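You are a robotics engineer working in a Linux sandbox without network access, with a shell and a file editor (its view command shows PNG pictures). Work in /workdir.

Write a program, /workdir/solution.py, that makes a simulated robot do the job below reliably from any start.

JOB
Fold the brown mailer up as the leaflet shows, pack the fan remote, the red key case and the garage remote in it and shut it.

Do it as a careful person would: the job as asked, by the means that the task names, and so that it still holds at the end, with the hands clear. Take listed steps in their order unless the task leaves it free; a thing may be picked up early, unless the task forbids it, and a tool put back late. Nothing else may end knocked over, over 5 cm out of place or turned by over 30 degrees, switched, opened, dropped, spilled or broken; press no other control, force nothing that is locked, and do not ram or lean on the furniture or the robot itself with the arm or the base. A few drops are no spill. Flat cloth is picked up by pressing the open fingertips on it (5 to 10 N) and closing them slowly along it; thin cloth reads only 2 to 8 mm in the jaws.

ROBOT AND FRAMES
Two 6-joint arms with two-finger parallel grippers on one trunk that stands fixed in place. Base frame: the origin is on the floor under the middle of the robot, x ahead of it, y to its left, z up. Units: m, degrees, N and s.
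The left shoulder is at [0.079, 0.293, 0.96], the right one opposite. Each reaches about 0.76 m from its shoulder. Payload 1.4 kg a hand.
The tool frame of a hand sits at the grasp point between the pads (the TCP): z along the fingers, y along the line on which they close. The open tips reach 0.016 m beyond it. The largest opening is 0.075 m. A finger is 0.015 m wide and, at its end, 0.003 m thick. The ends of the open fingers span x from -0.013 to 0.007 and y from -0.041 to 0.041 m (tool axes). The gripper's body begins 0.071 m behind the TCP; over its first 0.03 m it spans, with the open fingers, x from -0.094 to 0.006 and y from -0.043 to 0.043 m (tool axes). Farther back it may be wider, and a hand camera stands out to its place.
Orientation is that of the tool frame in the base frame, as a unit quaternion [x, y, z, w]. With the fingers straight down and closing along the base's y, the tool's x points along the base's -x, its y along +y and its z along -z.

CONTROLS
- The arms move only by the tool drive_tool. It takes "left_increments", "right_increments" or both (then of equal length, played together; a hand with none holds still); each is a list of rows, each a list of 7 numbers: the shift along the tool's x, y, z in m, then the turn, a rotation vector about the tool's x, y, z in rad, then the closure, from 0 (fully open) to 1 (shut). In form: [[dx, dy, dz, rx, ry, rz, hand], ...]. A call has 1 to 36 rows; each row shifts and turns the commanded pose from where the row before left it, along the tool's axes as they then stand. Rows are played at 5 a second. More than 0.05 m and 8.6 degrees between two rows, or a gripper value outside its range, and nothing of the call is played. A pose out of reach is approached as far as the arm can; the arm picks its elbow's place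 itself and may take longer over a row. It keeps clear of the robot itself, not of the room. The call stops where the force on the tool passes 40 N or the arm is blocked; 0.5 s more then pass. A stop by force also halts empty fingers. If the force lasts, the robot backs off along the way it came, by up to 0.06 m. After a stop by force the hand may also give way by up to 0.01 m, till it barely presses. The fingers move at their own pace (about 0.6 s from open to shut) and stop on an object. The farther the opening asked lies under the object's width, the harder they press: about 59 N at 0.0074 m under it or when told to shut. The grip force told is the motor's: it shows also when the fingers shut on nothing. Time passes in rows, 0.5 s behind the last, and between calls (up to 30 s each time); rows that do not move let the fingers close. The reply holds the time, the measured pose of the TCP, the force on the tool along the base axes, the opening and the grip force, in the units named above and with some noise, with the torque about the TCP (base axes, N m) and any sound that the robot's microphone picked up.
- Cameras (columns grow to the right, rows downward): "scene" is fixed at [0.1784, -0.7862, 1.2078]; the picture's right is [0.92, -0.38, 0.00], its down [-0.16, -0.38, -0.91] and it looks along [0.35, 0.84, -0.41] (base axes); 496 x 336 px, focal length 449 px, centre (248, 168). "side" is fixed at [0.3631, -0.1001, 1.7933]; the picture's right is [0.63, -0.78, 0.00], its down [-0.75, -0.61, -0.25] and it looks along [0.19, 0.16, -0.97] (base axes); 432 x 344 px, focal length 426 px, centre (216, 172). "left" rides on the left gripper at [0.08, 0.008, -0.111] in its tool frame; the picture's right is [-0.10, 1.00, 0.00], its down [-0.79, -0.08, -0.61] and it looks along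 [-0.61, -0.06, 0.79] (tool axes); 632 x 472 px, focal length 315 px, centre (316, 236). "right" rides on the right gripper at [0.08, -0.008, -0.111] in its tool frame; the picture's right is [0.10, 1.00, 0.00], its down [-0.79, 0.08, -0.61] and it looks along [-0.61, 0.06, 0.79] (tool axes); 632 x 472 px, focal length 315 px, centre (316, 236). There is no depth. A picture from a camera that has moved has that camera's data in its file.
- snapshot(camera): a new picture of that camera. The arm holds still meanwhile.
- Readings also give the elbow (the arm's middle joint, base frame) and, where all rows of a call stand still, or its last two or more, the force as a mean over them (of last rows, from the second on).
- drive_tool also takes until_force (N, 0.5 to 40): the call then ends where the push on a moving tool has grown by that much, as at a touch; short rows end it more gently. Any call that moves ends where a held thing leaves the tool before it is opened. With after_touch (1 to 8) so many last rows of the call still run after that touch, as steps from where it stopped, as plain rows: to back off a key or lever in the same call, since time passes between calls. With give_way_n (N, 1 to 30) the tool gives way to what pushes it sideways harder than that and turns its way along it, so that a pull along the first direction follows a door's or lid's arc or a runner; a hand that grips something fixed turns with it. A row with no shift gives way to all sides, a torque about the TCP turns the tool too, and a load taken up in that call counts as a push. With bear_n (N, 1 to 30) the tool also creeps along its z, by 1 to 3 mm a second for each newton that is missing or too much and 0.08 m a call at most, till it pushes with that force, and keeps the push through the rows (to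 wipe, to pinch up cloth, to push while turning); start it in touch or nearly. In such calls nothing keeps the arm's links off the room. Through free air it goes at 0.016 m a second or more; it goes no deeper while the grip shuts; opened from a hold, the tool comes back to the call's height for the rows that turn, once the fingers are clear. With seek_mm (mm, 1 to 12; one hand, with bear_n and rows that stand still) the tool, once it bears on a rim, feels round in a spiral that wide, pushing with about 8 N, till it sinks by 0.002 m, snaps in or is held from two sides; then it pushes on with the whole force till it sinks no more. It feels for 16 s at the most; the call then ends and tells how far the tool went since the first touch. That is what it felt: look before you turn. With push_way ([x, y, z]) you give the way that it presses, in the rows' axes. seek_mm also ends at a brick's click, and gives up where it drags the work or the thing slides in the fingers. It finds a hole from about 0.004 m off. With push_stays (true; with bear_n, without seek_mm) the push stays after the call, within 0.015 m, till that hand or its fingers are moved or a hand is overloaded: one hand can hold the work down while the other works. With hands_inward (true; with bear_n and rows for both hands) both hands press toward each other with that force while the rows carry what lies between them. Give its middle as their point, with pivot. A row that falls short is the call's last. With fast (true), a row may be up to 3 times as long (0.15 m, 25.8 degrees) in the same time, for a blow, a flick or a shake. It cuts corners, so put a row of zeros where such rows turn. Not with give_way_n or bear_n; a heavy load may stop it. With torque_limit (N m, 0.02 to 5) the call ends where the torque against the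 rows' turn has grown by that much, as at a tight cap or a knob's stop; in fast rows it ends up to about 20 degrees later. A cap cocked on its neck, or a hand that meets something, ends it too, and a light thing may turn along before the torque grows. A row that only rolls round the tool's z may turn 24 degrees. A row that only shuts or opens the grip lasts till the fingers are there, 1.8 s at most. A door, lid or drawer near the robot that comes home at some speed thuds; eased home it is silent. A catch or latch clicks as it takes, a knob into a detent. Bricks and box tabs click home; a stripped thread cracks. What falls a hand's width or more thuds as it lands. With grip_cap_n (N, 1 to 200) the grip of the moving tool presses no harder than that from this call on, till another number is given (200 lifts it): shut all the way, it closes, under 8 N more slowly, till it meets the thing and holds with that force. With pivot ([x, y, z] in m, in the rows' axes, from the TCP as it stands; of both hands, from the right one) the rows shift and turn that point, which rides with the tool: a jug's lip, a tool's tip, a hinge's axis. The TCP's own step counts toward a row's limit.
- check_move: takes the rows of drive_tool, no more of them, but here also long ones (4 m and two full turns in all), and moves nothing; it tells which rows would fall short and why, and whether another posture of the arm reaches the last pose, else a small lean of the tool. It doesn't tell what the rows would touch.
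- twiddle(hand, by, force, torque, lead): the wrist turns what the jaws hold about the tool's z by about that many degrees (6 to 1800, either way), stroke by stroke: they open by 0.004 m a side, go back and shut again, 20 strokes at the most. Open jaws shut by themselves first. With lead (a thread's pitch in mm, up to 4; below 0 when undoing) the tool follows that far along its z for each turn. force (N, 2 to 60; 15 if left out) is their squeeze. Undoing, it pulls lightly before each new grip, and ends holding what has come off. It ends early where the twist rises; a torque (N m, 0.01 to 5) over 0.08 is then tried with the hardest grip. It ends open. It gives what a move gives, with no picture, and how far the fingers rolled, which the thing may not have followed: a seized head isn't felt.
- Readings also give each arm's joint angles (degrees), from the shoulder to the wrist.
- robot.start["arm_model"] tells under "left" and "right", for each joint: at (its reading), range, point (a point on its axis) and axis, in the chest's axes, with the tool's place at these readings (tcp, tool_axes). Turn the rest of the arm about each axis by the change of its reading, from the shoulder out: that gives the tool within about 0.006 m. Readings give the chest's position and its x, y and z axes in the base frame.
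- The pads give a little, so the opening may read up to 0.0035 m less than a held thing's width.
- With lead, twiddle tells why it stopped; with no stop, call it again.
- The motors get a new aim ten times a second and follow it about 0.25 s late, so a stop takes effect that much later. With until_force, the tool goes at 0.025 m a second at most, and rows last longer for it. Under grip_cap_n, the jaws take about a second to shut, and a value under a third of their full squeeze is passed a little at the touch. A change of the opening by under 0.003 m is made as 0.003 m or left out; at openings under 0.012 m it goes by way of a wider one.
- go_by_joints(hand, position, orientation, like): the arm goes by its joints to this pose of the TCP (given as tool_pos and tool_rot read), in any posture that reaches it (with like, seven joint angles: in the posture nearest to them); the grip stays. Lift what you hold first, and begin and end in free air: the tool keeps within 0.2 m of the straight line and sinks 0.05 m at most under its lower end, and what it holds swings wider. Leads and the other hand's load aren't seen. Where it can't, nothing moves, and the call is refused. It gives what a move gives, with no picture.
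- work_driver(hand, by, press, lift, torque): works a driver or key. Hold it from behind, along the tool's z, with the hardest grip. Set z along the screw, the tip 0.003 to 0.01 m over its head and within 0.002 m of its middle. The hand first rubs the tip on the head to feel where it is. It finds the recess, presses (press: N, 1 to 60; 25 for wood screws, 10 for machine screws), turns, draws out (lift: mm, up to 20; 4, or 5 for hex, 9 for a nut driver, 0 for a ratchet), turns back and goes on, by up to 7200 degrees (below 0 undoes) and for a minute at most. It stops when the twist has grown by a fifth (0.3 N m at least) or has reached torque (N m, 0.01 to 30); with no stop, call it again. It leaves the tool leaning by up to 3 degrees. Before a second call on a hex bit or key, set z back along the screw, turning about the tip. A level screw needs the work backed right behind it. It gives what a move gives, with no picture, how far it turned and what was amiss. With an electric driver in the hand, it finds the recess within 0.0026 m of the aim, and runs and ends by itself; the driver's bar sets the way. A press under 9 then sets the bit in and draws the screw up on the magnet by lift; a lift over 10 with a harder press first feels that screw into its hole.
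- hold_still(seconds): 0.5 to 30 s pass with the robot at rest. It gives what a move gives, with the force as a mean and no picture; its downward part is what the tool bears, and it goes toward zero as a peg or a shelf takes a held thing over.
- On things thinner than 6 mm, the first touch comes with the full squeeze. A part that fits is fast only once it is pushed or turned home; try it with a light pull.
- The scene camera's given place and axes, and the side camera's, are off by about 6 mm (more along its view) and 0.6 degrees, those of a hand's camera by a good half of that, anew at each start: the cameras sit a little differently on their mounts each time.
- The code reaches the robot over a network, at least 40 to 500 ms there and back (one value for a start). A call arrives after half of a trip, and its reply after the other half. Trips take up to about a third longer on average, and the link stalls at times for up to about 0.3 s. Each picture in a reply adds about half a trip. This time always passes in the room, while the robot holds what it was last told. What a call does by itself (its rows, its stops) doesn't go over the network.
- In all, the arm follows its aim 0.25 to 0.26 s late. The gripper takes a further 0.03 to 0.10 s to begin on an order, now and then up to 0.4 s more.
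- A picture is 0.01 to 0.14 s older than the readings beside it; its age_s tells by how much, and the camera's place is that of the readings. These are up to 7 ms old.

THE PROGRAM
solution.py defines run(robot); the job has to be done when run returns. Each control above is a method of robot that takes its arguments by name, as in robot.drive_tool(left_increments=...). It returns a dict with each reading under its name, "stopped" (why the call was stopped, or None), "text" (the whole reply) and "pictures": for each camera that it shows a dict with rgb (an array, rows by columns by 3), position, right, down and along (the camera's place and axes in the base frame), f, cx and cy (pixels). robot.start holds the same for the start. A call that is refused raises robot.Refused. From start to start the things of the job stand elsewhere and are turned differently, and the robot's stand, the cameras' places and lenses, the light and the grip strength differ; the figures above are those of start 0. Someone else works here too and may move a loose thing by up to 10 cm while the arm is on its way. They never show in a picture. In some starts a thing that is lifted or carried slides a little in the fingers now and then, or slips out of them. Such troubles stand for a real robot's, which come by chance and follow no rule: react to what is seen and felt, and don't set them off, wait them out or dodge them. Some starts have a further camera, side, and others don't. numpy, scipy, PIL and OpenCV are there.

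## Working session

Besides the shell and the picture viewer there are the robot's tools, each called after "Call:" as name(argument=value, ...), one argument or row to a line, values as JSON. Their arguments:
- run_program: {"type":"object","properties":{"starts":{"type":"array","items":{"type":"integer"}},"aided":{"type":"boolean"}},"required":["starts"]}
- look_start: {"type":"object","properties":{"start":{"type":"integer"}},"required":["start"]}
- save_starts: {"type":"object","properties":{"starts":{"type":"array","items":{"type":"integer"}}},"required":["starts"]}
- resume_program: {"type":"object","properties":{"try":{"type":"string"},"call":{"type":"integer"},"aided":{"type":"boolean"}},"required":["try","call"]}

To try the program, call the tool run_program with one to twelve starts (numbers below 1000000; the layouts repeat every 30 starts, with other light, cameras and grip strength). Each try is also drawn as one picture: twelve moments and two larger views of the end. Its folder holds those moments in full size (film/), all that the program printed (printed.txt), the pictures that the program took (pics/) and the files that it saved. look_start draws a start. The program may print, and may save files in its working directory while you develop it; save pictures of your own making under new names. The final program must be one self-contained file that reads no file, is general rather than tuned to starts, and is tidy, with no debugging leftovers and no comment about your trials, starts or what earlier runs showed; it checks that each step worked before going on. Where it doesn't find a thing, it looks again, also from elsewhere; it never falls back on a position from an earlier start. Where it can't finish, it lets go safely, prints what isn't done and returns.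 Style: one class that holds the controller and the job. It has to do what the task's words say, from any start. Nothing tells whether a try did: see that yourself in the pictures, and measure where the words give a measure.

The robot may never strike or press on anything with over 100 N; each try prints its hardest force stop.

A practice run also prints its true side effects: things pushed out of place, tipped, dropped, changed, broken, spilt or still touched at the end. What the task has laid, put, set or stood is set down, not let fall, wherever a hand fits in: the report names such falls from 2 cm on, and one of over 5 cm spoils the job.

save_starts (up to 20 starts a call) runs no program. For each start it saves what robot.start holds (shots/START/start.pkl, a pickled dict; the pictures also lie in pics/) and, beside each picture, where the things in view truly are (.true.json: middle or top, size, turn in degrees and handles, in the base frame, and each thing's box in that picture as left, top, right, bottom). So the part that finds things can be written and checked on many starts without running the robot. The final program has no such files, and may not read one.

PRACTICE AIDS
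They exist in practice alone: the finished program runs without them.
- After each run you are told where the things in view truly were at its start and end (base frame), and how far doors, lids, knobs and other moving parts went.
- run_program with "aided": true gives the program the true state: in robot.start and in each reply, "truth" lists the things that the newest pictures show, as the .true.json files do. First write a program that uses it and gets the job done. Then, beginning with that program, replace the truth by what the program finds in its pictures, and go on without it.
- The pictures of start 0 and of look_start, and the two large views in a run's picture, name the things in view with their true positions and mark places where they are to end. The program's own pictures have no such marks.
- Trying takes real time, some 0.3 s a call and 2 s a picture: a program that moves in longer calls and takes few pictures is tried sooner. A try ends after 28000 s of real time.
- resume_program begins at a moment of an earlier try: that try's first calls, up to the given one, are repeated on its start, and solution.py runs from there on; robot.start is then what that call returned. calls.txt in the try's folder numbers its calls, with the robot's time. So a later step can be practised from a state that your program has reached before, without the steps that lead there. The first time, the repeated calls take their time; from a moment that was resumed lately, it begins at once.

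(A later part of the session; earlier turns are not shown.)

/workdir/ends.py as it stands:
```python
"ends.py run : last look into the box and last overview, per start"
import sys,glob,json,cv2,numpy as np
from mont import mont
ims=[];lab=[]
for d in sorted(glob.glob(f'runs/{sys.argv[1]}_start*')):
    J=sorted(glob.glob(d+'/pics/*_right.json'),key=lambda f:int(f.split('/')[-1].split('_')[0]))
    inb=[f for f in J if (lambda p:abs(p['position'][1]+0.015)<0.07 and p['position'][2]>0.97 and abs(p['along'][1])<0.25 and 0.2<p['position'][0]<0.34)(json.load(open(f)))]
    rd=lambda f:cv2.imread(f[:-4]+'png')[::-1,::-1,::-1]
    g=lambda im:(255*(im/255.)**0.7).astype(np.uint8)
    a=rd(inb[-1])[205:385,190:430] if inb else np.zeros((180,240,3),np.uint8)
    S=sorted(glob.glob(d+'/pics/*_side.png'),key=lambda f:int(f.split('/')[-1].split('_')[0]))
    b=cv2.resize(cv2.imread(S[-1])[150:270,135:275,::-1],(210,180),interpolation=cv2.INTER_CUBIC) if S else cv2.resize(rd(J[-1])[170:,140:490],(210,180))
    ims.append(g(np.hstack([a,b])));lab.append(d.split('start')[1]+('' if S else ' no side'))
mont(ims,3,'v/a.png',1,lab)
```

Call:
run_program(
  starts=[121,122,124,125,131,134,137,140],
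  aided=true,
)

```text
start 121: the program ran to its end; ended at 1591 s after 782 calls; force stops 1, the hardest at 40 N; side effects: none; picture: runs/120_start121/film.png
truly, at the start (base frame, m): brown mailer middle [0.377, -0.056, 0.741], turned -107.0 degrees; fan remote middle [0.597, 0.233, 0.748], turned 32.0 degrees; brown mailer inside top [0.381, -0.057, 0.743], turned -107.0 degrees; red key case middle [0.495, -0.349, 0.748], turned 28.0 degrees; garage remote middle [0.407, 0.297, 0.748], turned -54.0 degrees; brown mailer right front ear middle [0.258, -0.142, 0.741], turned to -0.0 degrees (shut 90.0, open 0.0); brown mailer right outer wall middle [0.341, -0.176, 0.741], turned to -0.0 degrees (shut 90.0, open 0.0); brown mailer front wall middle [0.291, -0.03, 0.741], turned to 0.0 degrees (shut 90.0, open 0.0); brown mailer right wall top middle [0.332, -0.209, 0.741], turned to 0.0 degrees (shut 90.0, open 0.0); brown mailer right inner wall middle [0.322, -0.242, 0.741], turned to 0.0 degrees (shut 90.0, open 0.0); brown mailer left front ear middle [0.325, 0.081, 0.741], turned to -0.0 degrees (shut 90.0, open 0.0); brown mailer right back ear middle [0.429, -0.193, 0.741], turned to 0.0 degrees (shut 90.0, open 0.0); brown mailer back wall middle [0.464, -0.082, 0.741], turned to -0.0 degrees (shut 90.0, open 0.0); brown mailer left wall top middle [0.422, 0.097, 0.741], turned to 0.0 degrees (shut 90.0, open 0.0); brown mailer left inner wall middle [0.432, 0.13, 0.741], turned to 0.0 degrees (shut 90.0, open 0.0); brown mailer left outer wall middle [0.413, 0.064, 0.741], turned to -0.0 degrees (shut 90.0, open 0.0)
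truly, at the end (base frame, m): brown mailer middle [0.406, 0.003, 0.741], turned -91.0 degrees; fan remote middle [0.407, 0.054, 0.751], turned 89.0 degrees; brown mailer inside top [0.41, 0.003, 0.743], turned -91.0 degrees; red key case middle [0.409, -0.049, 0.751], turned 90.0 degrees; brown mailer left wall top middle [0.407, 0.093, 0.805], turned to 90.3 degrees (shut 90.0, open 0.0); brown mailer right wall top middle [0.405, -0.087, 0.804], turned to 90.9 degrees (shut 90.0, open 0.0); brown mailer left front ear middle [0.374, 0.094, 0.772], turned to 89.5 degrees (shut 90.0, open 0.0); brown mailer left outer wall middle [0.407, 0.097, 0.773], turned to 89.6 degrees (shut 90.0, open 0.0); brown mailer right front ear middle [0.372, -0.087, 0.772], turned to 89.5 degrees (shut 90.0, open 0.0); brown mailer left lid wing middle [0.408, 0.085, 0.779], turned to 89.5 degrees (shut 90.0, open 0.0); brown mailer right outer wall middle [0.405, -0.091, 0.773], turned to 89.6 degrees (shut 90.0, open 0.0); brown mailer left inner wall middle [0.407, 0.089, 0.773], turned to 89.0 degrees (shut 90.0, open 0.0); brown mailer right lid wing middle [0.405, -0.079, 0.779], turned to 90.0 degrees (shut 90.0, open 0.0); brown mailer right inner wall middle [0.405, -0.083, 0.773], turned to 88.4 degrees (shut 90.0, open 0.0); brown mailer left back ear middle [0.439, 0.093, 0.771], turned to 89.5 degrees (shut 90.0, open 0.0); brown mailer right back ear middle [0.437, -0.088, 0.771], turned to 89.5 degrees (shut 90.0, open 0.0)
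truly, parts that move: brown mailer right front ear turns from 90 (shut) to 0 (open) degrees: -0 at the start, -0 to 164.3 on the way, 89.5 at the end; brown mailer right outer wall turns from 90 (shut) to 0 (open) degrees: -0 at the start, -0.3 to 96.7 on the way, 89.6 at the end; brown mailer front wall turns from 90 (shut) to 0 (open) degrees: 0 at the start, 0 to 105.4 on the way, 89.2 at the end; brown mailer right wall top turns from 90 (shut) to 0 (open) degrees: 0 at the start, -1.6 to 94.7 on the way, 90.9 at the end; brown mailer right inner wall turns from 90 (shut) to 0 (open) degrees: 0 at the start, 0 to 136.3 on the way, 88.4 at the end; brown mailer left front ear turns from 90 (shut) to 0 (open) degrees: -0 at the start, -0 to 169.4 on the way, 89.5 at the end; brown mailer right back ear turns from 90 (shut) to 0 (open) degrees: 0 at the start, 0 to 156.9 on the way, 89.5 at the end; brown mailer back wall turns from 90 (shut) to 0 (open) degrees: -0 at the start, -0 to 109.1 on the way, 91.2 at the end
ok drag:2 lift_back:3 lift_front:3 packfan:2 | last [('shut_lid',)]

start 122: the program ran to its end; ended at 1255 s after 789 calls; force stops 0; side effects: none; picture: runs/120_start122/film.png
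truly, at the start (base frame, m): brown mailer middle [0.418, 0.037, 0.741], turned -116.0 degrees; fan remote middle [0.595, 0.36, 0.748], turned 66.0 degrees; brown mailer inside top [0.421, 0.035, 0.743], turned -116.0 degrees; red key case middle [0.55, -0.234, 0.748], turned 81.0 degrees; garage remote middle [0.407, 0.302, 0.748], turned 24.0 degrees; brown mailer right front ear middle [0.287, -0.029, 0.741], turned to -0.0 degrees (shut 90.0, open 0.0); brown mailer right outer wall middle [0.363, -0.075, 0.741], turned to -0.0 degrees (shut 90.0, open 0.0); brown mailer right wall top middle [0.348, -0.107, 0.741], turned to 0.0 degrees (shut 90.0, open 0.0); brown mailer left front ear middle [0.388, 0.181, 0.741], turned to -0.0 degrees (shut 90.0, open 0.0); brown mailer right inner wall middle [0.333, -0.138, 0.741], turned to 0.0 degrees (shut 90.0, open 0.0); brown mailer front wall middle [0.336, 0.076, 0.741], turned to 0.0 degrees (shut 90.0, open 0.0); brown mailer left inner wall middle [0.502, 0.212, 0.741], turned to 0.0 degrees (shut 90.0, open 0.0); brown mailer left wall top middle [0.487, 0.181, 0.741], turned to 0.0 degrees (shut 90.0, open 0.0); brown mailer left outer wall middle [0.472, 0.15, 0.741], turned to -0.0 degrees (shut 90.0, open 0.0); brown mailer right back ear middle [0.447, -0.106, 0.741], turned to 0.0 degrees (shut 90.0, open 0.0); brown mailer back wall middle [0.499, -0.002, 0.741], turned to -0.0 degrees (shut 90.0, open 0.0)
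truly, at the end (base frame, m): brown mailer middle [0.397, -0.007, 0.741], turned -90.0 degrees; fan remote middle [0.395, 0.046, 0.751], turned 89.0 degrees; brown mailer inside top [0.401, -0.007, 0.743], turned -90.0 degrees; red key case middle [0.401, -0.059, 0.751], turned 90.0 degrees; garage remote middle [0.403, -0.005, 0.751], turned 88.0 degrees; brown mailer right wall top middle [0.396, -0.097, 0.805], turned to 90.1 degrees (shut 90.0, open 0.0); brown mailer right front ear middle [0.363, -0.096, 0.772], turned to 89.6 degrees (shut 90.0, open 0.0); brown mailer right outer wall middle [0.396, -0.1, 0.773], turned to 89.6 degrees (shut 90.0, open 0.0); brown mailer right lid wing middle [0.397, -0.089, 0.779], turned to 89.1 degrees (shut 90.0, open 0.0); brown mailer left wall top middle [0.397, 0.084, 0.805], turned to 89.8 degrees (shut 90.0, open 0.0); brown mailer right inner wall middle [0.396, -0.093, 0.774], turned to 89.3 degrees (shut 90.0, open 0.0); brown mailer right back ear middle [0.428, -0.097, 0.771], turned to 89.5 degrees (shut 90.0, open 0.0); brown mailer left front ear middle [0.364, 0.084, 0.772], turned to 89.5 degrees (shut 90.0, open 0.0); brown mailer left outer wall middle [0.397, 0.087, 0.773], turned to 89.6 degrees (shut 90.0, open 0.0); brown mailer left lid wing middle [0.398, 0.076, 0.779], turned to 89.1 degrees (shut 90.0, open 0.0); brown mailer left inner wall middle [0.397, 0.08, 0.774], turned to 89.6 degrees (shut 90.0, open 0.0)
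truly, parts that move: brown mailer right front ear turns from 90 (shut) to 0 (open) degrees: -0 at the start, -0 to 166.6 on the way, 89.6 at the end; brown mailer right outer wall turns from 90 (shut) to 0 (open) degrees: -0 at the start, -0.2 to 97.9 on the way, 89.6 at the end; brown mailer right wall top turns from 90 (shut) to 0 (open) degrees: 0 at the start, -1.2 to 94.2 on the way, 90.1 at the end; brown mailer left front ear turns from 90 (shut) to 0 (open) degrees: -0 at the start, -0 to 171.4 on the way, 89.5 at the end; brown mailer right inner wall turns from 90 (shut) to 0 (open) degrees: 0 at the start, 0 to 137.4 on the way, 89.3 at the end; brown mailer front wall turns from 90 (shut) to 0 (open) degrees: 0 at the start, 0 to 104.8 on the way, 89.2 at the end; brown mailer left inner wall turns from 90 (shut) to 0 (open) degrees: 0 at the start, 0 to 136.4 on the way, 89.6 at the end; brown mailer left wall top turns from 90 (shut) to 0 (open) degrees: 0 at the start, -1.7 to 94.2 on the way, 89.8 at the end
ok put_asidered:2 drag:2 lift_back:2 lift_front:2 packfan:2 packred:2 | last [('shut_lid',)]

start 124: the program ran to its end; ended at 1326 s after 787 calls; force stops 0; side effects: none; picture: runs/120_start124/film.png
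truly, at the start (base frame, m): brown mailer middle [0.433, 0.038, 0.741], turned -64.0 degrees; fan remote middle [0.602, 0.289, 0.748], turned 44.0 degrees; brown mailer inside top [0.437, 0.04, 0.743], turned -64.0 degrees; red key case middle [0.399, -0.391, 0.748], turned 100.0 degrees; garage remote middle [0.377, 0.347, 0.748], turned -155.0 degrees; brown mailer left wall top middle [0.363, 0.182, 0.741], turned to 0.0 degrees (shut 90.0, open 0.0); brown mailer left inner wall middle [0.348, 0.213, 0.741], turned to 0.0 degrees (shut 90.0, open 0.0); brown mailer left outer wall middle [0.378, 0.151, 0.741], turned to -0.0 degrees (shut 90.0, open 0.0); brown mailer left front ear middle [0.302, 0.103, 0.741], turned to -0.0 degrees (shut 90.0, open 0.0); brown mailer front wall middle [0.352, -0.001, 0.741], turned to 0.0 degrees (shut 90.0, open 0.0); brown mailer left back ear middle [0.462, 0.182, 0.741], turned to 0.0 degrees (shut 90.0, open 0.0); brown mailer right front ear middle [0.405, -0.105, 0.741], turned to -0.0 degrees (shut 90.0, open 0.0); brown mailer back wall middle [0.515, 0.078, 0.741], turned to -0.0 degrees (shut 90.0, open 0.0); brown mailer left lid wing middle [0.549, 0.212, 0.741], turned to 0.0 degrees (shut 90.0, open 0.0); brown mailer right outer wall middle [0.489, -0.074, 0.741], turned to -0.0 degrees (shut 90.0, open 0.0); brown mailer right wall top middle [0.504, -0.105, 0.741], turned to 0.0 degrees (shut 90.0, open 0.0)
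truly, at the end (base frame, m): brown mailer middle [0.396, -0.013, 0.741], turned -88.0 degrees; fan remote middle [0.393, 0.039, 0.751], turned 92.0 degrees; brown mailer inside top [0.4, -0.013, 0.743], turned -88.0 degrees; red key case middle [0.402, -0.063, 0.751], turned 94.0 degrees; brown mailer right wall top middle [0.399, -0.103, 0.804], turned to 90.6 degrees (shut 90.0, open 0.0); brown mailer right front ear middle [0.366, -0.104, 0.772], turned to 89.5 degrees (shut 90.0, open 0.0); brown mailer right outer wall middle [0.399, -0.106, 0.773], turned to 89.6 degrees (shut 90.0, open 0.0); brown mailer right lid wing middle [0.399, -0.095, 0.779], turned to 89.1 degrees (shut 90.0, open 0.0); brown mailer right inner wall middle [0.399, -0.099, 0.773], turned to 88.7 degrees (shut 90.0, open 0.0); brown mailer right back ear middle [0.431, -0.102, 0.771], turned to 89.5 degrees (shut 90.0, open 0.0); brown mailer left wall top middle [0.392, 0.077, 0.805], turned to 90.3 degrees (shut 90.0, open 0.0); brown mailer left front ear middle [0.359, 0.076, 0.772], turned to 89.5 degrees (shut 90.0, open 0.0); brown mailer left outer wall middle [0.392, 0.081, 0.773], turned to 89.6 degrees (shut 90.0, open 0.0); brown mailer lid middle [0.396, -0.013, 0.802], turned to 91.1 degrees (shut 90.0, open 0.0); brown mailer left inner wall middle [0.392, 0.074, 0.773], turned to 89.1 degrees (shut 90.0, open 0.0); brown mailer left lid wing middle [0.393, 0.069, 0.779], turned to 89.7 degrees (shut 90.0, open 0.0)
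truly, parts that move: brown mailer left wall top turns from 90 (shut) to 0 (open) degrees: 0 at the start, -1.1 to 94.4 on the way, 90.3 at the end; brown mailer left inner wall turns from 90 (shut) to 0 (open) degrees: 0 at the start, 0 to 135.5 on the way, 89.1 at the end; brown mailer left outer wall turns from 90 (shut) to 0 (open) degrees: -0 at the start, -0.1 to 95 on the way, 89.6 at the end; brown mailer left front ear turns from 90 (shut) to 0 (open) degrees: -0 at the start, -0 to 168.8 on the way, 89.5 at the end; brown mailer front wall turns from 90 (shut) to 0 (open) degrees: 0 at the start, 0 to 103.7 on the way, 89.2 at the end; brown mailer left back ear turns from 90 (shut) to 0 (open) degrees: 0 at the start, 0 to 150.1 on the way, 89.5 at the end; brown mailer right front ear turns from 90 (shut) to 0 (open) degrees: -0 at the start, -0 to 159 on the way, 89.5 at the end; brown mailer back wall turns from 90 (shut) to 0 (open) degrees: -0 at the start, -0 to 111.1 on the way, 91.2 at the end
ok drag:2 lift_back:3 lift_side1:2 seat_wall-1:3 | last [('shut_lid',)]

start 125: the program ran to its end; ended at 1381 s after 774 calls; force stops 0; side effects: none; picture: runs/120_start125/film.png
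truly, at the start (base frame, m): brown mailer middle [0.387, -0.088, 0.741], turned -112.0 degrees; fan remote middle [0.568, 0.229, 0.748], turned -137.0 degrees; brown mailer inside top [0.391, -0.09, 0.743], turned -112.0 degrees; red key case middle [0.405, -0.42, 0.748], turned -159.0 degrees; garage remote middle [0.333, 0.183, 0.748], turned -112.0 degrees; brown mailer right outer wall middle [0.34, -0.204, 0.741], turned to -0.0 degrees (shut 90.0, open 0.0); brown mailer right wall top middle [0.327, -0.236, 0.741], turned to 0.0 degrees (shut 90.0, open 0.0); brown mailer right inner wall middle [0.314, -0.268, 0.741], turned to 0.0 degrees (shut 90.0, open 0.0); brown mailer right front ear middle [0.261, -0.162, 0.741], turned to -0.0 degrees (shut 90.0, open 0.0); brown mailer right back ear middle [0.426, -0.23, 0.741], turned to 0.0 degrees (shut 90.0, open 0.0); brown mailer left front ear middle [0.349, 0.053, 0.741], turned to -0.0 degrees (shut 90.0, open 0.0); brown mailer front wall middle [0.304, -0.054, 0.741], turned to 0.0 degrees (shut 90.0, open 0.0); brown mailer back wall middle [0.471, -0.123, 0.741], turned to -0.0 degrees (shut 90.0, open 0.0); brown mailer left wall top middle [0.448, 0.06, 0.741], turned to 0.0 degrees (shut 90.0, open 0.0); brown mailer left outer wall middle [0.435, 0.027, 0.741], turned to -0.0 degrees (shut 90.0, open 0.0); brown mailer left inner wall middle [0.461, 0.091, 0.741], turned to 0.0 degrees (shut 90.0, open 0.0)
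truly, at the end (base frame, m): brown mailer middle [0.414, -0.014, 0.741], turned -94.0 degrees; brown mailer inside top [0.418, -0.014, 0.743], turned -94.0 degrees; red key case middle [0.41, -0.065, 0.751], turned -94.0 degrees; garage remote middle [0.419, -0.012, 0.751], turned -96.0 degrees; brown mailer right wall top middle [0.407, -0.104, 0.804], turned to 90.5 degrees (shut 90.0, open 0.0); brown mailer left wall top middle [0.421, 0.076, 0.805], turned to 90.0 degrees (shut 90.0, open 0.0); brown mailer right front ear middle [0.374, -0.101, 0.772], turned to 89.5 degrees (shut 90.0, open 0.0); brown mailer right outer wall middle [0.407, -0.107, 0.773], turned to 89.6 degrees (shut 90.0, open 0.0); brown mailer left front ear middle [0.388, 0.079, 0.772], turned to 89.5 degrees (shut 90.0, open 0.0); brown mailer right lid wing middle [0.408, -0.096, 0.779], turned to 89.1 degrees (shut 90.0, open 0.0); brown mailer right inner wall middle [0.407, -0.1, 0.773], turned to 88.8 degrees (shut 90.0, open 0.0); brown mailer left outer wall middle [0.421, 0.079, 0.773], turned to 89.6 degrees (shut 90.0, open 0.0); brown mailer left lid wing middle [0.421, 0.068, 0.779], turned to 89.1 degrees (shut 90.0, open 0.0); brown mailer left inner wall middle [0.421, 0.072, 0.774], turned to 89.3 degrees (shut 90.0, open 0.0); brown mailer left back ear middle [0.453, 0.074, 0.771], turned to 89.5 degrees (shut 90.0, open 0.0); brown mailer lid middle [0.414, -0.014, 0.802], turned to 91.1 degrees (shut 90.0, open 0.0)
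truly, parts that move: brown mailer right outer wall turns from 90 (shut) to 0 (open) degrees: -0 at the start, -0.2 to 96.9 on the way, 89.6 at the end; brown mailer right wall top turns from 90 (shut) to 0 (open) degrees: 0 at the start, -1.5 to 94.2 on the way, 90.5 at the end; brown mailer right inner wall turns from 90 (shut) to 0 (open) degrees: 0 at the start, 0 to 135.4 on the way, 88.8 at the end; brown mailer right front ear turns from 90 (shut) to 0 (open) degrees: -0 at the start, -0 to 164.3 on the way, 89.5 at the end; brown mailer right back ear turns from 90 (shut) to 0 (open) degrees: 0 at the start, 0 to 155.3 on the way, 89.5 at the end; brown mailer left front ear turns from 90 (shut) to 0 (open) degrees: -0 at the start, -0 to 172 on the way, 89.5 at the end; brown mailer front wall turns from 90 (shut) to 0 (open) degrees: 0 at the start, 0 to 103.3 on the way, 89.2 at the end; brown mailer back wall turns from 90 (shut) to 0 (open) degrees: -0 at the start, -0 to 113.7 on the way, 91.2 at the end
ok drag:2 lift_back:2 lift_front:2 roll_side-1:3 | last [('shut_lid',)]

start 131: the program ran to its end; ended at 1253 s after 730 calls; force stops 0; side effects: none; picture: runs/120_start131/film.png
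truly, at the start (base frame, m): brown mailer middle [0.425, 0.019, 0.741], turned -101.0 degrees; fan remote middle [0.589, 0.26, 0.748], turned 102.0 degrees; brown mailer inside top [0.429, 0.019, 0.743], turned -101.0 degrees; red key case middle [0.462, -0.346, 0.748], turned -118.0 degrees; garage remote middle [0.43, 0.344, 0.748], turned -129.0 degrees; brown mailer right front ear middle [0.315, -0.077, 0.741], turned to -0.0 degrees (shut 90.0, open 0.0); brown mailer left front ear middle [0.361, 0.151, 0.741], turned to -0.0 degrees (shut 90.0, open 0.0); brown mailer right wall top middle [0.394, -0.137, 0.741], turned to 0.0 degrees (shut 90.0, open 0.0); brown mailer right outer wall middle [0.401, -0.103, 0.741], turned to -0.0 degrees (shut 90.0, open 0.0); brown mailer right inner wall middle [0.387, -0.171, 0.741], turned to 0.0 degrees (shut 90.0, open 0.0); brown mailer left outer wall middle [0.45, 0.142, 0.741], turned to -0.0 degrees (shut 90.0, open 0.0); brown mailer left wall top middle [0.456, 0.176, 0.741], turned to 0.0 degrees (shut 90.0, open 0.0); brown mailer left inner wall middle [0.463, 0.21, 0.741], turned to 0.0 degrees (shut 90.0, open 0.0); brown mailer front wall middle [0.337, 0.037, 0.741], turned to 0.0 degrees (shut 90.0, open 0.0); brown mailer right back ear middle [0.49, -0.112, 0.741], turned to 0.0 degrees (shut 90.0, open 0.0); brown mailer left back ear middle [0.535, 0.116, 0.741], turned to 0.0 degrees (shut 90.0, open 0.0)
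truly, at the end (base frame, m): brown mailer middle [0.399, -0.002, 0.741], turned -92.0 degrees; fan remote middle [0.408, 0.049, 0.751], turned 87.0 degrees; brown mailer inside top [0.403, -0.003, 0.743], turned -92.0 degrees; red key case middle [0.397, -0.053, 0.751], turned -92.0 degrees; garage remote middle [0.406, -0.001, 0.751], turned -92.0 degrees; brown mailer right wall top middle [0.397, -0.093, 0.805], turned to 90.1 degrees (shut 90.0, open 0.0); brown mailer right front ear middle [0.363, -0.092, 0.772], turned to 89.5 degrees (shut 90.0, open 0.0); brown mailer right outer wall middle [0.396, -0.096, 0.773], turned to 89.6 degrees (shut 90.0, open 0.0); brown mailer right lid wing middle [0.397, -0.084, 0.779], turned to 90.3 degrees (shut 90.0, open 0.0); brown mailer left wall top middle [0.401, 0.088, 0.805], turned to 89.6 degrees (shut 90.0, open 0.0); brown mailer right inner wall middle [0.397, -0.089, 0.773], turned to 89.2 degrees (shut 90.0, open 0.0); brown mailer left front ear middle [0.368, 0.089, 0.772], turned to 89.5 degrees (shut 90.0, open 0.0); brown mailer left outer wall middle [0.401, 0.091, 0.773], turned to 89.6 degrees (shut 90.0, open 0.0); brown mailer left lid wing middle [0.402, 0.08, 0.779], turned to 89.0 degrees (shut 90.0, open 0.0); brown mailer left inner wall middle [0.401, 0.084, 0.774], turned to 89.7 degrees (shut 90.0, open 0.0); brown mailer left back ear middle [0.433, 0.087, 0.771], turned to 89.5 degrees (shut 90.0, open 0.0)
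truly, parts that move: brown mailer right front ear turns from 90 (shut) to 0 (open) degrees: -0 at the start, -0 to 157.9 on the way, 89.5 at the end; brown mailer left front ear turns from 90 (shut) to 0 (open) degrees: -0 at the start, -0 to 165.4 on the way, 89.5 at the end; brown mailer right wall top turns from 90 (shut) to 0 (open) degrees: 0 at the start, -1.9 to 94.2 on the way, 90.1 at the end; brown mailer right outer wall turns from 90 (shut) to 0 (open) degrees: -0 at the start, -0.4 to 96.3 on the way, 89.6 at the end; brown mailer right inner wall turns from 90 (shut) to 0 (open) degrees: 0 at the start, 0 to 135.6 on the way, 89.2 at the end; brown mailer left outer wall turns from 90 (shut) to 0 (open) degrees: -0 at the start, -0.1 to 93.8 on the way, 89.6 at the end; brown mailer left wall top turns from 90 (shut) to 0 (open) degrees: 0 at the start, -1.5 to 94.8 on the way, 89.6 at the end; brown mailer left inner wall turns from 90 (shut) to 0 (open) degrees: 0 at the start, 0 to 138.1 on the way, 89.7 at the end
ok drag:2 lift_back:2 lift_front:2 lift_side1:2 crease_flap:2 | last [('shut_lid',)]

start 134: the program ran to its end; ended at 1225 s after 751 calls; force stops 0; side effects: none; picture: runs/120_start134/film.png
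truly, at the start (base frame, m): brown mailer middle [0.38, -0.143, 0.741], turned -89.0 degrees; fan remote middle [0.62, 0.139, 0.748], turned 170.0 degrees; brown mailer inside top [0.384, -0.143, 0.743], turned -89.0 degrees; red key case middle [0.61, -0.476, 0.748], turned 44.0 degrees; garage remote middle [0.467, 0.147, 0.748], turned 128.0 degrees; brown mailer front wall middle [0.29, -0.145, 0.741], turned to -0.0 degrees (shut 90.0, open 0.0); brown mailer right front ear middle [0.293, -0.261, 0.741], turned to -0.0 degrees (shut 90.0, open 0.0); brown mailer right outer wall middle [0.382, -0.268, 0.741], turned to -0.0 degrees (shut 90.0, open 0.0); brown mailer left front ear middle [0.289, -0.029, 0.741], turned to -0.0 degrees (shut 90.0, open 0.0); brown mailer right wall top middle [0.383, -0.303, 0.741], turned to 0.0 degrees (shut 90.0, open 0.0); brown mailer right inner wall middle [0.383, -0.337, 0.741], turned to 0.0 degrees (shut 90.0, open 0.0); brown mailer left outer wall middle [0.378, -0.018, 0.741], turned to -0.0 degrees (shut 90.0, open 0.0); brown mailer back wall middle [0.471, -0.142, 0.741], turned to -0.0 degrees (shut 90.0, open 0.0); brown mailer right back ear middle [0.471, -0.258, 0.741], turned to 0.0 degrees (shut 90.0, open 0.0); brown mailer left wall top middle [0.378, 0.017, 0.741], turned to 0.0 degrees (shut 90.0, open 0.0); brown mailer left back ear middle [0.467, -0.026, 0.741], turned to 0.0 degrees (shut 90.0, open 0.0)
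truly, at the end (base frame, m): brown mailer middle [0.411, -0.014, 0.741], turned -85.0 degrees; fan remote middle [0.408, 0.041, 0.751], turned -88.0 degrees; brown mailer inside top [0.415, -0.014, 0.743], turned -85.0 degrees; red key case middle [0.416, -0.063, 0.751], turned 96.0 degrees; garage remote middle [0.422, -0.011, 0.751], turned 97.0 degrees; brown mailer right wall top middle [0.419, -0.104, 0.804], turned to 90.5 degrees (shut 90.0, open 0.0); brown mailer left wall top middle [0.403, 0.076, 0.804], turned to 90.7 degrees (shut 90.0, open 0.0); brown mailer right outer wall middle [0.42, -0.107, 0.773], turned to 89.6 degrees (shut 90.0, open 0.0); brown mailer right lid wing middle [0.419, -0.096, 0.779], turned to 90.0 degrees (shut 90.0, open 0.0); brown mailer right inner wall middle [0.419, -0.1, 0.773], turned to 88.9 degrees (shut 90.0, open 0.0); brown mailer left front ear middle [0.37, 0.073, 0.772], turned to 89.6 degrees (shut 90.0, open 0.0); brown mailer left outer wall middle [0.403, 0.079, 0.773], turned to 89.6 degrees (shut 90.0, open 0.0); brown mailer right back ear middle [0.451, -0.101, 0.771], turned to 89.5 degrees (shut 90.0, open 0.0); brown mailer left inner wall middle [0.404, 0.072, 0.773], turned to 88.6 degrees (shut 90.0, open 0.0); brown mailer left lid wing middle [0.405, 0.067, 0.779], turned to 90.7 degrees (shut 90.0, open 0.0); brown mailer left back ear middle [0.435, 0.078, 0.771], turned to 89.5 degrees (shut 90.0, open 0.0)
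truly, parts that move: brown mailer front wall turns from 90 (shut) to 0 (open) degrees: -0 at the start, -0 to 103.6 on the way, 89.2 at the end; brown mailer right front ear turns from 90 (shut) to 0 (open) degrees: -0 at the start, -0 to 166.7 on the way, 89.5 at the end; brown mailer right outer wall turns from 90 (shut) to 0 (open) degrees: -0 at the start, -0.4 to 99 on the way, 89.6 at the end; brown mailer left front ear turns from 90 (shut) to 0 (open) degrees: -0 at the start, -0 to 171.4 on the way, 89.6 at the end; brown mailer right wall top turns from 90 (shut) to 0 (open) degrees: 0 at the start, -1.4 to 94.1 on the way, 90.5 at the end; brown mailer right inner wall turns from 90 (shut) to 0 (open) degrees: 0 at the start, 0 to 136.9 on the way, 88.9 at the end; brown mailer left outer wall turns from 90 (shut) to 0 (open) degrees: -0 at the start, -0.1 to 96.9 on the way, 89.6 at the end; brown mailer back wall turns from 90 (shut) to 0 (open) degrees: -0 at the start, -0 to 113.5 on the way, 91.2 at the end
ok put_asidefan:2 drag:2 lift_back:2 lift_front:2 | last [('shut_lid',)]

start 137: the program ran to its end; ended at 1388 s after 779 calls; force stops 2, the hardest at 40 N; side effects: none; picture: runs/120_start137/film.png
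truly, at the start (base frame, m): brown mailer middle [0.336, -0.059, 0.741], turned -65.0 degrees; fan remote middle [0.447, 0.255, 0.748], turned 38.0 degrees; brown mailer inside top [0.339, -0.057, 0.743], turned -65.0 degrees; red key case middle [0.288, -0.43, 0.748], turned -41.0 degrees; garage remote middle [0.341, 0.251, 0.748], turned 84.0 degrees; brown mailer left outer wall middle [0.283, 0.054, 0.741], turned to -0.0 degrees (shut 90.0, open 0.0); brown mailer left wall top middle [0.268, 0.086, 0.741], turned to 0.0 degrees (shut 90.0, open 0.0); brown mailer left back ear middle [0.367, 0.084, 0.741], turned to 0.0 degrees (shut 90.0, open 0.0); brown mailer left inner wall middle [0.254, 0.117, 0.741], turned to 0.0 degrees (shut 90.0, open 0.0); brown mailer left front ear middle [0.206, 0.009, 0.741], turned to -0.0 degrees (shut 90.0, open 0.0); brown mailer front wall middle [0.254, -0.097, 0.741], turned to 0.0 degrees (shut 90.0, open 0.0); brown mailer left lid wing middle [0.454, 0.113, 0.741], turned to 0.0 degrees (shut 90.0, open 0.0); brown mailer right front ear middle [0.304, -0.202, 0.741], turned to -0.0 degrees (shut 90.0, open 0.0); brown mailer back wall middle [0.418, -0.02, 0.741], turned to -0.0 degrees (shut 90.0, open 0.0); brown mailer right outer wall middle [0.389, -0.172, 0.741], turned to -0.0 degrees (shut 90.0, open 0.0); brown mailer right wall top middle [0.403, -0.204, 0.741], turned to 0.0 degrees (shut 90.0, open 0.0)
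truly, at the end (base frame, m): brown mailer middle [0.404, -0.008, 0.741], turned -90.0 degrees; fan remote middle [0.411, 0.046, 0.751], turned 88.0 degrees; brown mailer inside top [0.408, -0.008, 0.743], turned -90.0 degrees; garage remote middle [0.412, -0.008, 0.751], turned 89.0 degrees; brown mailer right wall top middle [0.404, -0.098, 0.805], turned to 90.3 degrees (shut 90.0, open 0.0); brown mailer left wall top middle [0.405, 0.083, 0.805], turned to 88.9 degrees (shut 90.0, open 0.0); brown mailer right front ear middle [0.371, -0.098, 0.772], turned to 89.5 degrees (shut 90.0, open 0.0); brown mailer right outer wall middle [0.404, -0.101, 0.773], turned to 89.6 degrees (shut 90.0, open 0.0); brown mailer right lid wing middle [0.404, -0.09, 0.779], turned to 89.2 degrees (shut 90.0, open 0.0); brown mailer right inner wall middle [0.404, -0.094, 0.773], turned to 89.0 degrees (shut 90.0, open 0.0); brown mailer left front ear middle [0.372, 0.083, 0.772], turned to 89.6 degrees (shut 90.0, open 0.0); brown mailer left outer wall middle [0.405, 0.086, 0.773], turned to 89.6 degrees (shut 90.0, open 0.0); brown mailer left lid wing middle [0.405, 0.074, 0.779], turned to 89.8 degrees (shut 90.0, open 0.0); brown mailer left inner wall middle [0.405, 0.079, 0.774], turned to 90.4 degrees (shut 90.0, open 0.0); brown mailer left back ear middle [0.437, 0.082, 0.771], turned to 89.5 degrees (shut 90.0, open 0.0); brown mailer lid middle [0.405, -0.008, 0.802], turned to 91.1 degrees (shut 90.0, open 0.0)
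truly, parts that move: brown mailer left outer wall turns from 90 (shut) to 0 (open) degrees: -0 at the start, -0.1 to 95.5 on the way, 89.6 at the end; brown mailer left wall top turns from 90 (shut) to 0 (open) degrees: 0 at the start, -1.5 to 94.2 on the way, 88.9 at the end; brown mailer left back ear turns from 90 (shut) to 0 (open) degrees: 0 at the start, 0 to 154.9 on the way, 89.5 at the end; brown mailer left inner wall turns from 90 (shut) to 0 (open) degrees: 0 at the start, 0 to 135.8 on the way, 90.4 at the end; brown mailer left front ear turns from 90 (shut) to 0 (open) degrees: -0 at the start, -0 to 172 on the way, 89.6 at the end; brown mailer front wall turns from 90 (shut) to 0 (open) degrees: 0 at the start, 0 to 103.7 on the way, 89.2 at the end; brown mailer left lid wing turns from 90 (shut) to 0 (open) degrees: 0 at the start, -1.7 to 153.1 on the way, 89.8 at the end; brown mailer right front ear turns from 90 (shut) to 0 (open) degrees: -0 at the start, -0 to 151.7 on the way, 89.5 at the end
ok drag:2 lift_back:2 lift_front:5 | last [('shut_lid',)]

start 140: the program ran to its end; ended at 1268 s after 787 calls; force stops 0; side effects: none; picture: runs/120_start140/film.png
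truly, at the start (base frame, m): brown mailer middle [0.418, -0.063, 0.741], turned -95.0 degrees; fan remote middle [0.643, 0.132, 0.748], turned -57.0 degrees; brown mailer inside top [0.422, -0.064, 0.743], turned -95.0 degrees; red key case middle [0.62, -0.278, 0.748], turned -96.0 degrees; garage remote middle [0.522, 0.255, 0.748], turned 23.0 degrees; brown mailer left front ear middle [0.339, 0.06, 0.741], turned to -0.0 degrees (shut 90.0, open 0.0); brown mailer right front ear middle [0.32, -0.172, 0.741], turned to -0.0 degrees (shut 90.0, open 0.0); brown mailer right outer wall middle [0.408, -0.188, 0.741], turned to -0.0 degrees (shut 90.0, open 0.0); brown mailer right wall top middle [0.405, -0.223, 0.741], turned to 0.0 degrees (shut 90.0, open 0.0); brown mailer right inner wall middle [0.402, -0.257, 0.741], turned to 0.0 degrees (shut 90.0, open 0.0); brown mailer left outer wall middle [0.429, 0.061, 0.741], turned to -0.0 degrees (shut 90.0, open 0.0); brown mailer left wall top middle [0.432, 0.096, 0.741], turned to 0.0 degrees (shut 90.0, open 0.0); brown mailer front wall middle [0.329, -0.056, 0.741], turned to 0.0 degrees (shut 90.0, open 0.0); brown mailer left inner wall middle [0.435, 0.13, 0.741], turned to 0.0 degrees (shut 90.0, open 0.0); brown mailer right back ear middle [0.498, -0.187, 0.741], turned to 0.0 degrees (shut 90.0, open 0.0); brown mailer back wall middle [0.509, -0.071, 0.741], turned to -0.0 degrees (shut 90.0, open 0.0)
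truly, at the end (base frame, m): brown mailer middle [0.414, -0.018, 0.741], turned -93.0 degrees; fan remote middle [0.42, 0.033, 0.751], turned -94.0 degrees; brown mailer inside top [0.418, -0.018, 0.743], turned -93.0 degrees; red key case middle [0.414, -0.069, 0.751], turned -92.0 degrees; brown mailer right wall top middle [0.409, -0.108, 0.805], turned to 90.4 degrees (shut 90.0, open 0.0); brown mailer left wall top middle [0.418, 0.072, 0.805], turned to 89.8 degrees (shut 90.0, open 0.0); brown mailer right front ear middle [0.376, -0.107, 0.772], turned to 89.5 degrees (shut 90.0, open 0.0); brown mailer left front ear middle [0.385, 0.073, 0.772], turned to 89.6 degrees (shut 90.0, open 0.0); brown mailer right outer wall middle [0.409, -0.112, 0.773], turned to 89.6 degrees (shut 90.0, open 0.0); brown mailer right lid wing middle [0.41, -0.1, 0.779], turned to 89.1 degrees (shut 90.0, open 0.0); brown mailer left outer wall middle [0.418, 0.075, 0.773], turned to 89.6 degrees (shut 90.0, open 0.0); brown mailer right inner wall middle [0.41, -0.104, 0.773], turned to 89.0 degrees (shut 90.0, open 0.0); brown mailer left lid wing middle [0.418, 0.064, 0.779], turned to 89.1 degrees (shut 90.0, open 0.0); brown mailer left inner wall middle [0.418, 0.068, 0.774], turned to 89.5 degrees (shut 90.0, open 0.0); brown mailer left back ear middle [0.45, 0.07, 0.771], turned to 89.5 degrees (shut 90.0, open 0.0); brown mailer lid middle [0.414, -0.018, 0.802], turned to 91.1 degrees (shut 90.0, open 0.0)
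truly, parts that move: brown mailer left front ear turns from 90 (shut) to 0 (open) degrees: -0 at the start, -0 to 172 on the way, 89.6 at the end; brown mailer right front ear turns from 90 (shut) to 0 (open) degrees: -0 at the start, -0 to 162.4 on the way, 89.5 at the end; brown mailer right outer wall turns from 90 (shut) to 0 (open) degrees: -0 at the start, -1.4 to 99.2 on the way, 89.6 at the end; brown mailer right wall top turns from 90 (shut) to 0 (open) degrees: 0 at the start, -1.3 to 94.2 on the way, 90.4 at the end; brown mailer right inner wall turns from 90 (shut) to 0 (open) degrees: 0 at the start, 0 to 135.8 on the way, 89 at the end; brown mailer left outer wall turns from 90 (shut) to 0 (open) degrees: -0 at the start, -0.1 to 97.1 on the way, 89.6 at the end; brown mailer left wall top turns from 90 (shut) to 0 (open) degrees: 0 at the start, -1.7 to 94.1 on the way, 89.8 at the end; brown mailer front wall turns from 90 (shut) to 0 (open) degrees: 0 at the start, 0 to 102.7 on the way, 89.2 at the end
ok lift_back:3 lift_front:2 | last [('shut_lid',)]
```

```bash
cd /workdir && cp old/c18a/solution_run115.py solution.py
```

```text
(no output)
```

```bash
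cd /workdir && python ends.py 120; python build.py && cp solution.py old/c18b/solution_built.py && awk 'length>120' solution.py | wc -l && grep -c "^class " solution.py && grep -n "^import\|^from" solution.py | cut -d: -f2 | tr '\n' ';'; grep -n "\.tell\|peek\|note_\|open(\|pickle\|truth" solution.py; python -c "import solution; print('imports')"; diff solution.py old/c18a/solution_run115.py | grep -c '^[<>]'
```

```text
1827 lines, longest 120
0
1
import re;from collections import Counter, namedtuple;from contextlib import suppress;from itertools import islice;import cv2;import numpy as np;from scipy.optimize import least_squares;from scipy.spatial.transform import Rotation;imports
15
```

View /workdir/v/a.png

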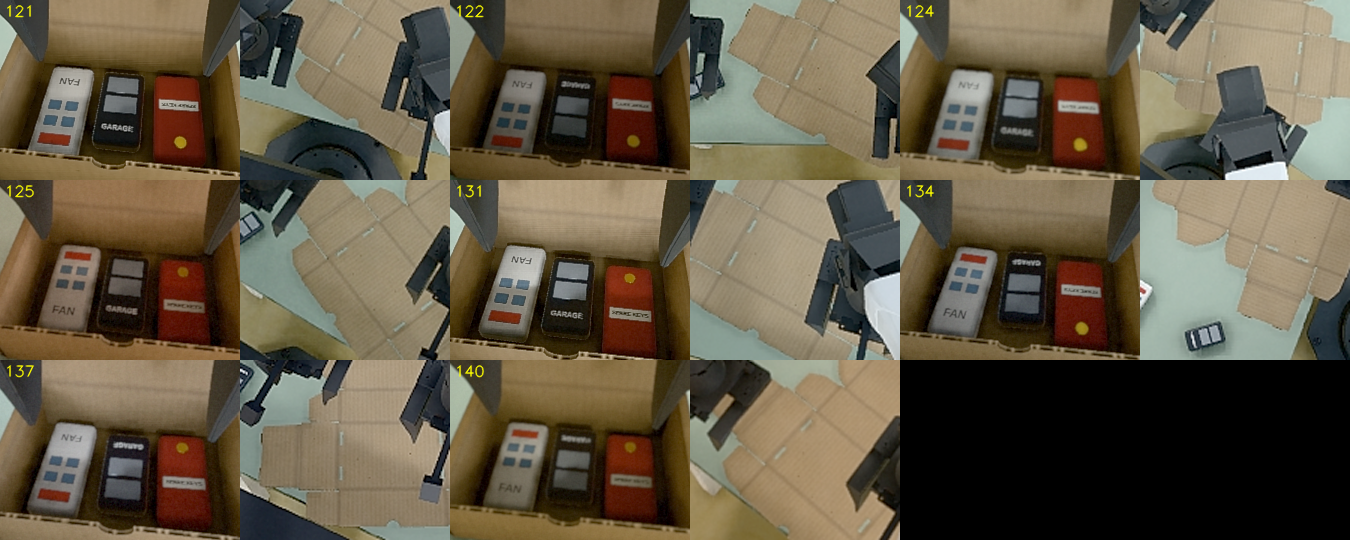

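Call:
run_program(
  starts=[144,145,146,147,148,149,153,162,163,172],
  aided=false,
)

```text
start 144: the program ran to its end; ended at 1249 s after 790 calls; force stops 0; side effects: none; picture: runs/121_start144/film.png
truly, at the start (base frame, m): brown mailer middle [0.47, 0.014, 0.741], turned -96.0 degrees; fan remote middle [0.613, 0.219, 0.748], turned 117.0 degrees; brown mailer inside top [0.474, 0.014, 0.743], turned -96.0 degrees; red key case middle [0.372, -0.477, 0.748], turned -64.0 degrees; garage remote middle [0.474, 0.296, 0.748], turned -74.0 degrees; brown mailer right front ear middle [0.37, -0.093, 0.741], turned to -0.0 degrees (shut 90.0, open 0.0); brown mailer left front ear middle [0.392, 0.139, 0.741], turned to -0.0 degrees (shut 90.0, open 0.0); brown mailer front wall middle [0.38, 0.023, 0.741], turned to 0.0 degrees (shut 90.0, open 0.0); brown mailer right outer wall middle [0.458, -0.11, 0.741], turned to -0.0 degrees (shut 90.0, open 0.0); brown mailer right wall top middle [0.455, -0.145, 0.741], turned to 0.0 degrees (shut 90.0, open 0.0); brown mailer right inner wall middle [0.451, -0.179, 0.741], turned to 0.0 degrees (shut 90.0, open 0.0); brown mailer left outer wall middle [0.482, 0.139, 0.741], turned to -0.0 degrees (shut 90.0, open 0.0); brown mailer left wall top middle [0.485, 0.174, 0.741], turned to 0.0 degrees (shut 90.0, open 0.0); brown mailer left inner wall middle [0.489, 0.208, 0.741], turned to 0.0 degrees (shut 90.0, open 0.0); brown mailer right back ear middle [0.548, -0.11, 0.741], turned to 0.0 degrees (shut 90.0, open 0.0); brown mailer back wall middle [0.56, 0.006, 0.741], turned to -0.0 degrees (shut 90.0, open 0.0)
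truly, at the end (base frame, m): brown mailer middle [0.386, -0.018, 0.741], turned -93.0 degrees; brown mailer right wall top middle [0.381, -0.108, 0.805], turned to 90.2 degrees (shut 90.0, open 0.0); brown mailer right outer wall middle [0.381, -0.111, 0.773], turned to 89.6 degrees (shut 90.0, open 0.0); brown mailer right lid wing middle [0.382, -0.1, 0.779], turned to 89.1 degrees (shut 90.0, open 0.0); brown mailer right inner wall middle [0.381, -0.104, 0.773], turned to 89.2 degrees (shut 90.0, open 0.0); brown mailer left wall top middle [0.391, 0.072, 0.804], turned to 91.0 degrees (shut 90.0, open 0.0); brown mailer left front ear middle [0.358, 0.074, 0.772], turned to 89.5 degrees (shut 90.0, open 0.0); brown mailer left outer wall middle [0.391, 0.076, 0.773], turned to 89.6 degrees (shut 90.0, open 0.0); brown mailer left lid wing middle [0.391, 0.064, 0.779], turned to 89.8 degrees (shut 90.0, open 0.0); brown mailer left inner wall middle [0.391, 0.069, 0.773], turned to 88.4 degrees (shut 90.0, open 0.0); brown mailer lid middle [0.386, -0.018, 0.802], turned to 91.1 degrees (shut 90.0, open 0.0); brown mailer front wall middle [0.327, -0.014, 0.773], turned to 89.2 degrees (shut 90.0, open 0.0); brown mailer tuck flap middle [0.33, -0.014, 0.772], turned to 88.5 degrees (shut 90.0, open 0.0); brown mailer back wall middle [0.444, -0.021, 0.773], turned to 91.2 degrees (shut 90.0, open 0.0); pod dome middle [0.51, -0.58, 0.756], turned -90.0 degrees
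truly, parts that move: brown mailer right front ear turns from 90 (shut) to 0 (open) degrees: -0 at the start, -0 to 157.5 on the way, 89.5 at the end; brown mailer left front ear turns from 90 (shut) to 0 (open) degrees: -0 at the start, -0 to 170.8 on the way, 89.5 at the end; brown mailer front wall turns from 90 (shut) to 0 (open) degrees: 0 at the start, 0 to 107.1 on the way, 89.2 at the end; brown mailer right outer wall turns from 90 (shut) to 0 (open) degrees: -0 at the start, -0.1 to 97.5 on the way, 89.6 at the end; brown mailer right wall top turns from 90 (shut) to 0 (open) degrees: 0 at the start, -1.2 to 94.1 on the way, 90.2 at the end; brown mailer right inner wall turns from 90 (shut) to 0 (open) degrees: 0 at the start, 0 to 135.8 on the way, 89.2 at the end; brown mailer left outer wall turns from 90 (shut) to 0 (open) degrees: -0 at the start, -0.1 to 95.3 on the way, 89.6 at the end; brown mailer left wall top turns from 90 (shut) to 0 (open) degrees: 0 at the start, -1.9 to 94.8 on the way, 91 at the end
put_aside: a thing slipped out of the fingers
The mailer is folded, packed and shut, after 29 steps.

start 145: the program ran to its end; ended at 1378 s after 775 calls; force stops 0; side effects: none; picture: runs/121_start145/film.png
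truly, at the start (base frame, m): brown mailer middle [0.446, -0.046, 0.741], turned -104.0 degrees; fan remote middle [0.596, 0.232, 0.748], turned -14.0 degrees; brown mailer inside top [0.45, -0.047, 0.743], turned -104.0 degrees; red key case middle [0.601, -0.35, 0.748], turned 57.0 degrees; garage remote middle [0.491, 0.277, 0.748], turned -178.0 degrees; brown mailer left front ear middle [0.388, 0.088, 0.741], turned to -0.0 degrees (shut 90.0, open 0.0); brown mailer front wall middle [0.359, -0.024, 0.741], turned to 0.0 degrees (shut 90.0, open 0.0); brown mailer left outer wall middle [0.477, 0.075, 0.741], turned to -0.0 degrees (shut 90.0, open 0.0); brown mailer left wall top middle [0.485, 0.109, 0.741], turned to 0.0 degrees (shut 90.0, open 0.0); brown mailer right front ear middle [0.332, -0.137, 0.741], turned to -0.0 degrees (shut 90.0, open 0.0); brown mailer left inner wall middle [0.493, 0.142, 0.741], turned to 0.0 degrees (shut 90.0, open 0.0); brown mailer right wall top middle [0.408, -0.201, 0.741], turned to 0.0 degrees (shut 90.0, open 0.0); brown mailer right outer wall middle [0.416, -0.167, 0.741], turned to -0.0 degrees (shut 90.0, open 0.0); brown mailer right inner wall middle [0.4, -0.235, 0.741], turned to 0.0 degrees (shut 90.0, open 0.0); brown mailer left back ear middle [0.561, 0.045, 0.741], turned to 0.0 degrees (shut 90.0, open 0.0); brown mailer right back ear middle [0.505, -0.18, 0.741], turned to 0.0 degrees (shut 90.0, open 0.0)
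truly, at the end (base frame, m): brown mailer middle [0.421, -0.017, 0.741], turned -91.0 degrees; brown mailer right wall top middle [0.419, -0.107, 0.805], turned to 90.0 degrees (shut 90.0, open 0.0); brown mailer right outer wall middle [0.419, -0.11, 0.773], turned to 89.6 degrees (shut 90.0, open 0.0); brown mailer right lid wing middle [0.42, -0.099, 0.779], turned to 89.1 degrees (shut 90.0, open 0.0); brown mailer right inner wall middle [0.42, -0.103, 0.774], turned to 89.3 degrees (shut 90.0, open 0.0); brown mailer left wall top middle [0.423, 0.073, 0.805], turned to 88.6 degrees (shut 90.0, open 0.0); brown mailer left front ear middle [0.389, 0.074, 0.772], turned to 89.5 degrees (shut 90.0, open 0.0); brown mailer left outer wall middle [0.423, 0.077, 0.773], turned to 89.6 degrees (shut 90.0, open 0.0); brown mailer left lid wing middle [0.423, 0.066, 0.779], turned to 89.1 degrees (shut 90.0, open 0.0); brown mailer left inner wall middle [0.422, 0.07, 0.774], turned to 90.7 degrees (shut 90.0, open 0.0); brown mailer lid middle [0.421, -0.017, 0.802], turned to 91.1 degrees (shut 90.0, open 0.0); brown mailer front wall middle [0.362, -0.016, 0.773], turned to 89.2 degrees (shut 90.0, open 0.0); brown mailer tuck flap middle [0.365, -0.016, 0.772], turned to 88.5 degrees (shut 90.0, open 0.0); brown mailer back wall middle [0.479, -0.018, 0.773], turned to 91.2 degrees (shut 90.0, open 0.0); pod dome middle [0.51, -0.58, 0.756], turned -90.0 degrees
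truly, parts that move: brown mailer left front ear turns from 90 (shut) to 0 (open) degrees: -0 at the start, -0 to 172 on the way, 89.5 at the end; brown mailer front wall turns from 90 (shut) to 0 (open) degrees: 0 at the start, 0 to 104.8 on the way, 89.2 at the end; brown mailer left outer wall turns from 90 (shut) to 0 (open) degrees: -0 at the start, -0.1 to 95.3 on the way, 89.6 at the end; brown mailer left wall top turns from 90 (shut) to 0 (open) degrees: 0 at the start, -1 to 94.4 on the way, 88.6 at the end; brown mailer right front ear turns from 90 (shut) to 0 (open) degrees: -0 at the start, -0 to 158.5 on the way, 89.5 at the end; brown mailer left inner wall turns from 90 (shut) to 0 (open) degrees: 0 at the start, 0 to 134.2 on the way, 90.7 at the end; brown mailer right wall top turns from 90 (shut) to 0 (open) degrees: 0 at the start, -1.1 to 94.2 on the way, 90 at the end; brown mailer right outer wall turns from 90 (shut) to 0 (open) degrees: -0 at the start, -0.1 to 95.1 on the way, 89.6 at the end
pack: the fingers missed the fan remote
The mailer is folded, packed and shut, after 28 steps.

start 146: the program ran to its end; ended at 1208 s after 761 calls; force stops 0; side effects: none; picture: runs/121_start146/film.png
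truly, at the start (base frame, m): brown mailer middle [0.459, 0.017, 0.741], turned -96.0 degrees; fan remote middle [0.595, 0.283, 0.748], turned 73.0 degrees; brown mailer inside top [0.463, 0.017, 0.743], turned -96.0 degrees; red key case middle [0.685, -0.278, 0.748], turned -153.0 degrees; garage remote middle [0.657, 0.203, 0.748], turned 99.0 degrees; brown mailer right front ear middle [0.359, -0.09, 0.741], turned to -0.0 degrees (shut 90.0, open 0.0); brown mailer front wall middle [0.37, 0.026, 0.741], turned to 0.0 degrees (shut 90.0, open 0.0); brown mailer right outer wall middle [0.447, -0.107, 0.741], turned to -0.0 degrees (shut 90.0, open 0.0); brown mailer right wall top middle [0.444, -0.142, 0.741], turned to 0.0 degrees (shut 90.0, open 0.0); brown mailer right inner wall middle [0.44, -0.176, 0.741], turned to 0.0 degrees (shut 90.0, open 0.0); brown mailer right back ear middle [0.537, -0.107, 0.741], turned to 0.0 degrees (shut 90.0, open 0.0); brown mailer left front ear middle [0.382, 0.142, 0.741], turned to -0.0 degrees (shut 90.0, open 0.0); brown mailer back wall middle [0.55, 0.009, 0.741], turned to -0.0 degrees (shut 90.0, open 0.0); brown mailer left outer wall middle [0.472, 0.142, 0.741], turned to -0.0 degrees (shut 90.0, open 0.0); brown mailer left wall top middle [0.475, 0.176, 0.741], turned to 0.0 degrees (shut 90.0, open 0.0); brown mailer left back ear middle [0.56, 0.124, 0.741], turned to 0.0 degrees (shut 90.0, open 0.0)
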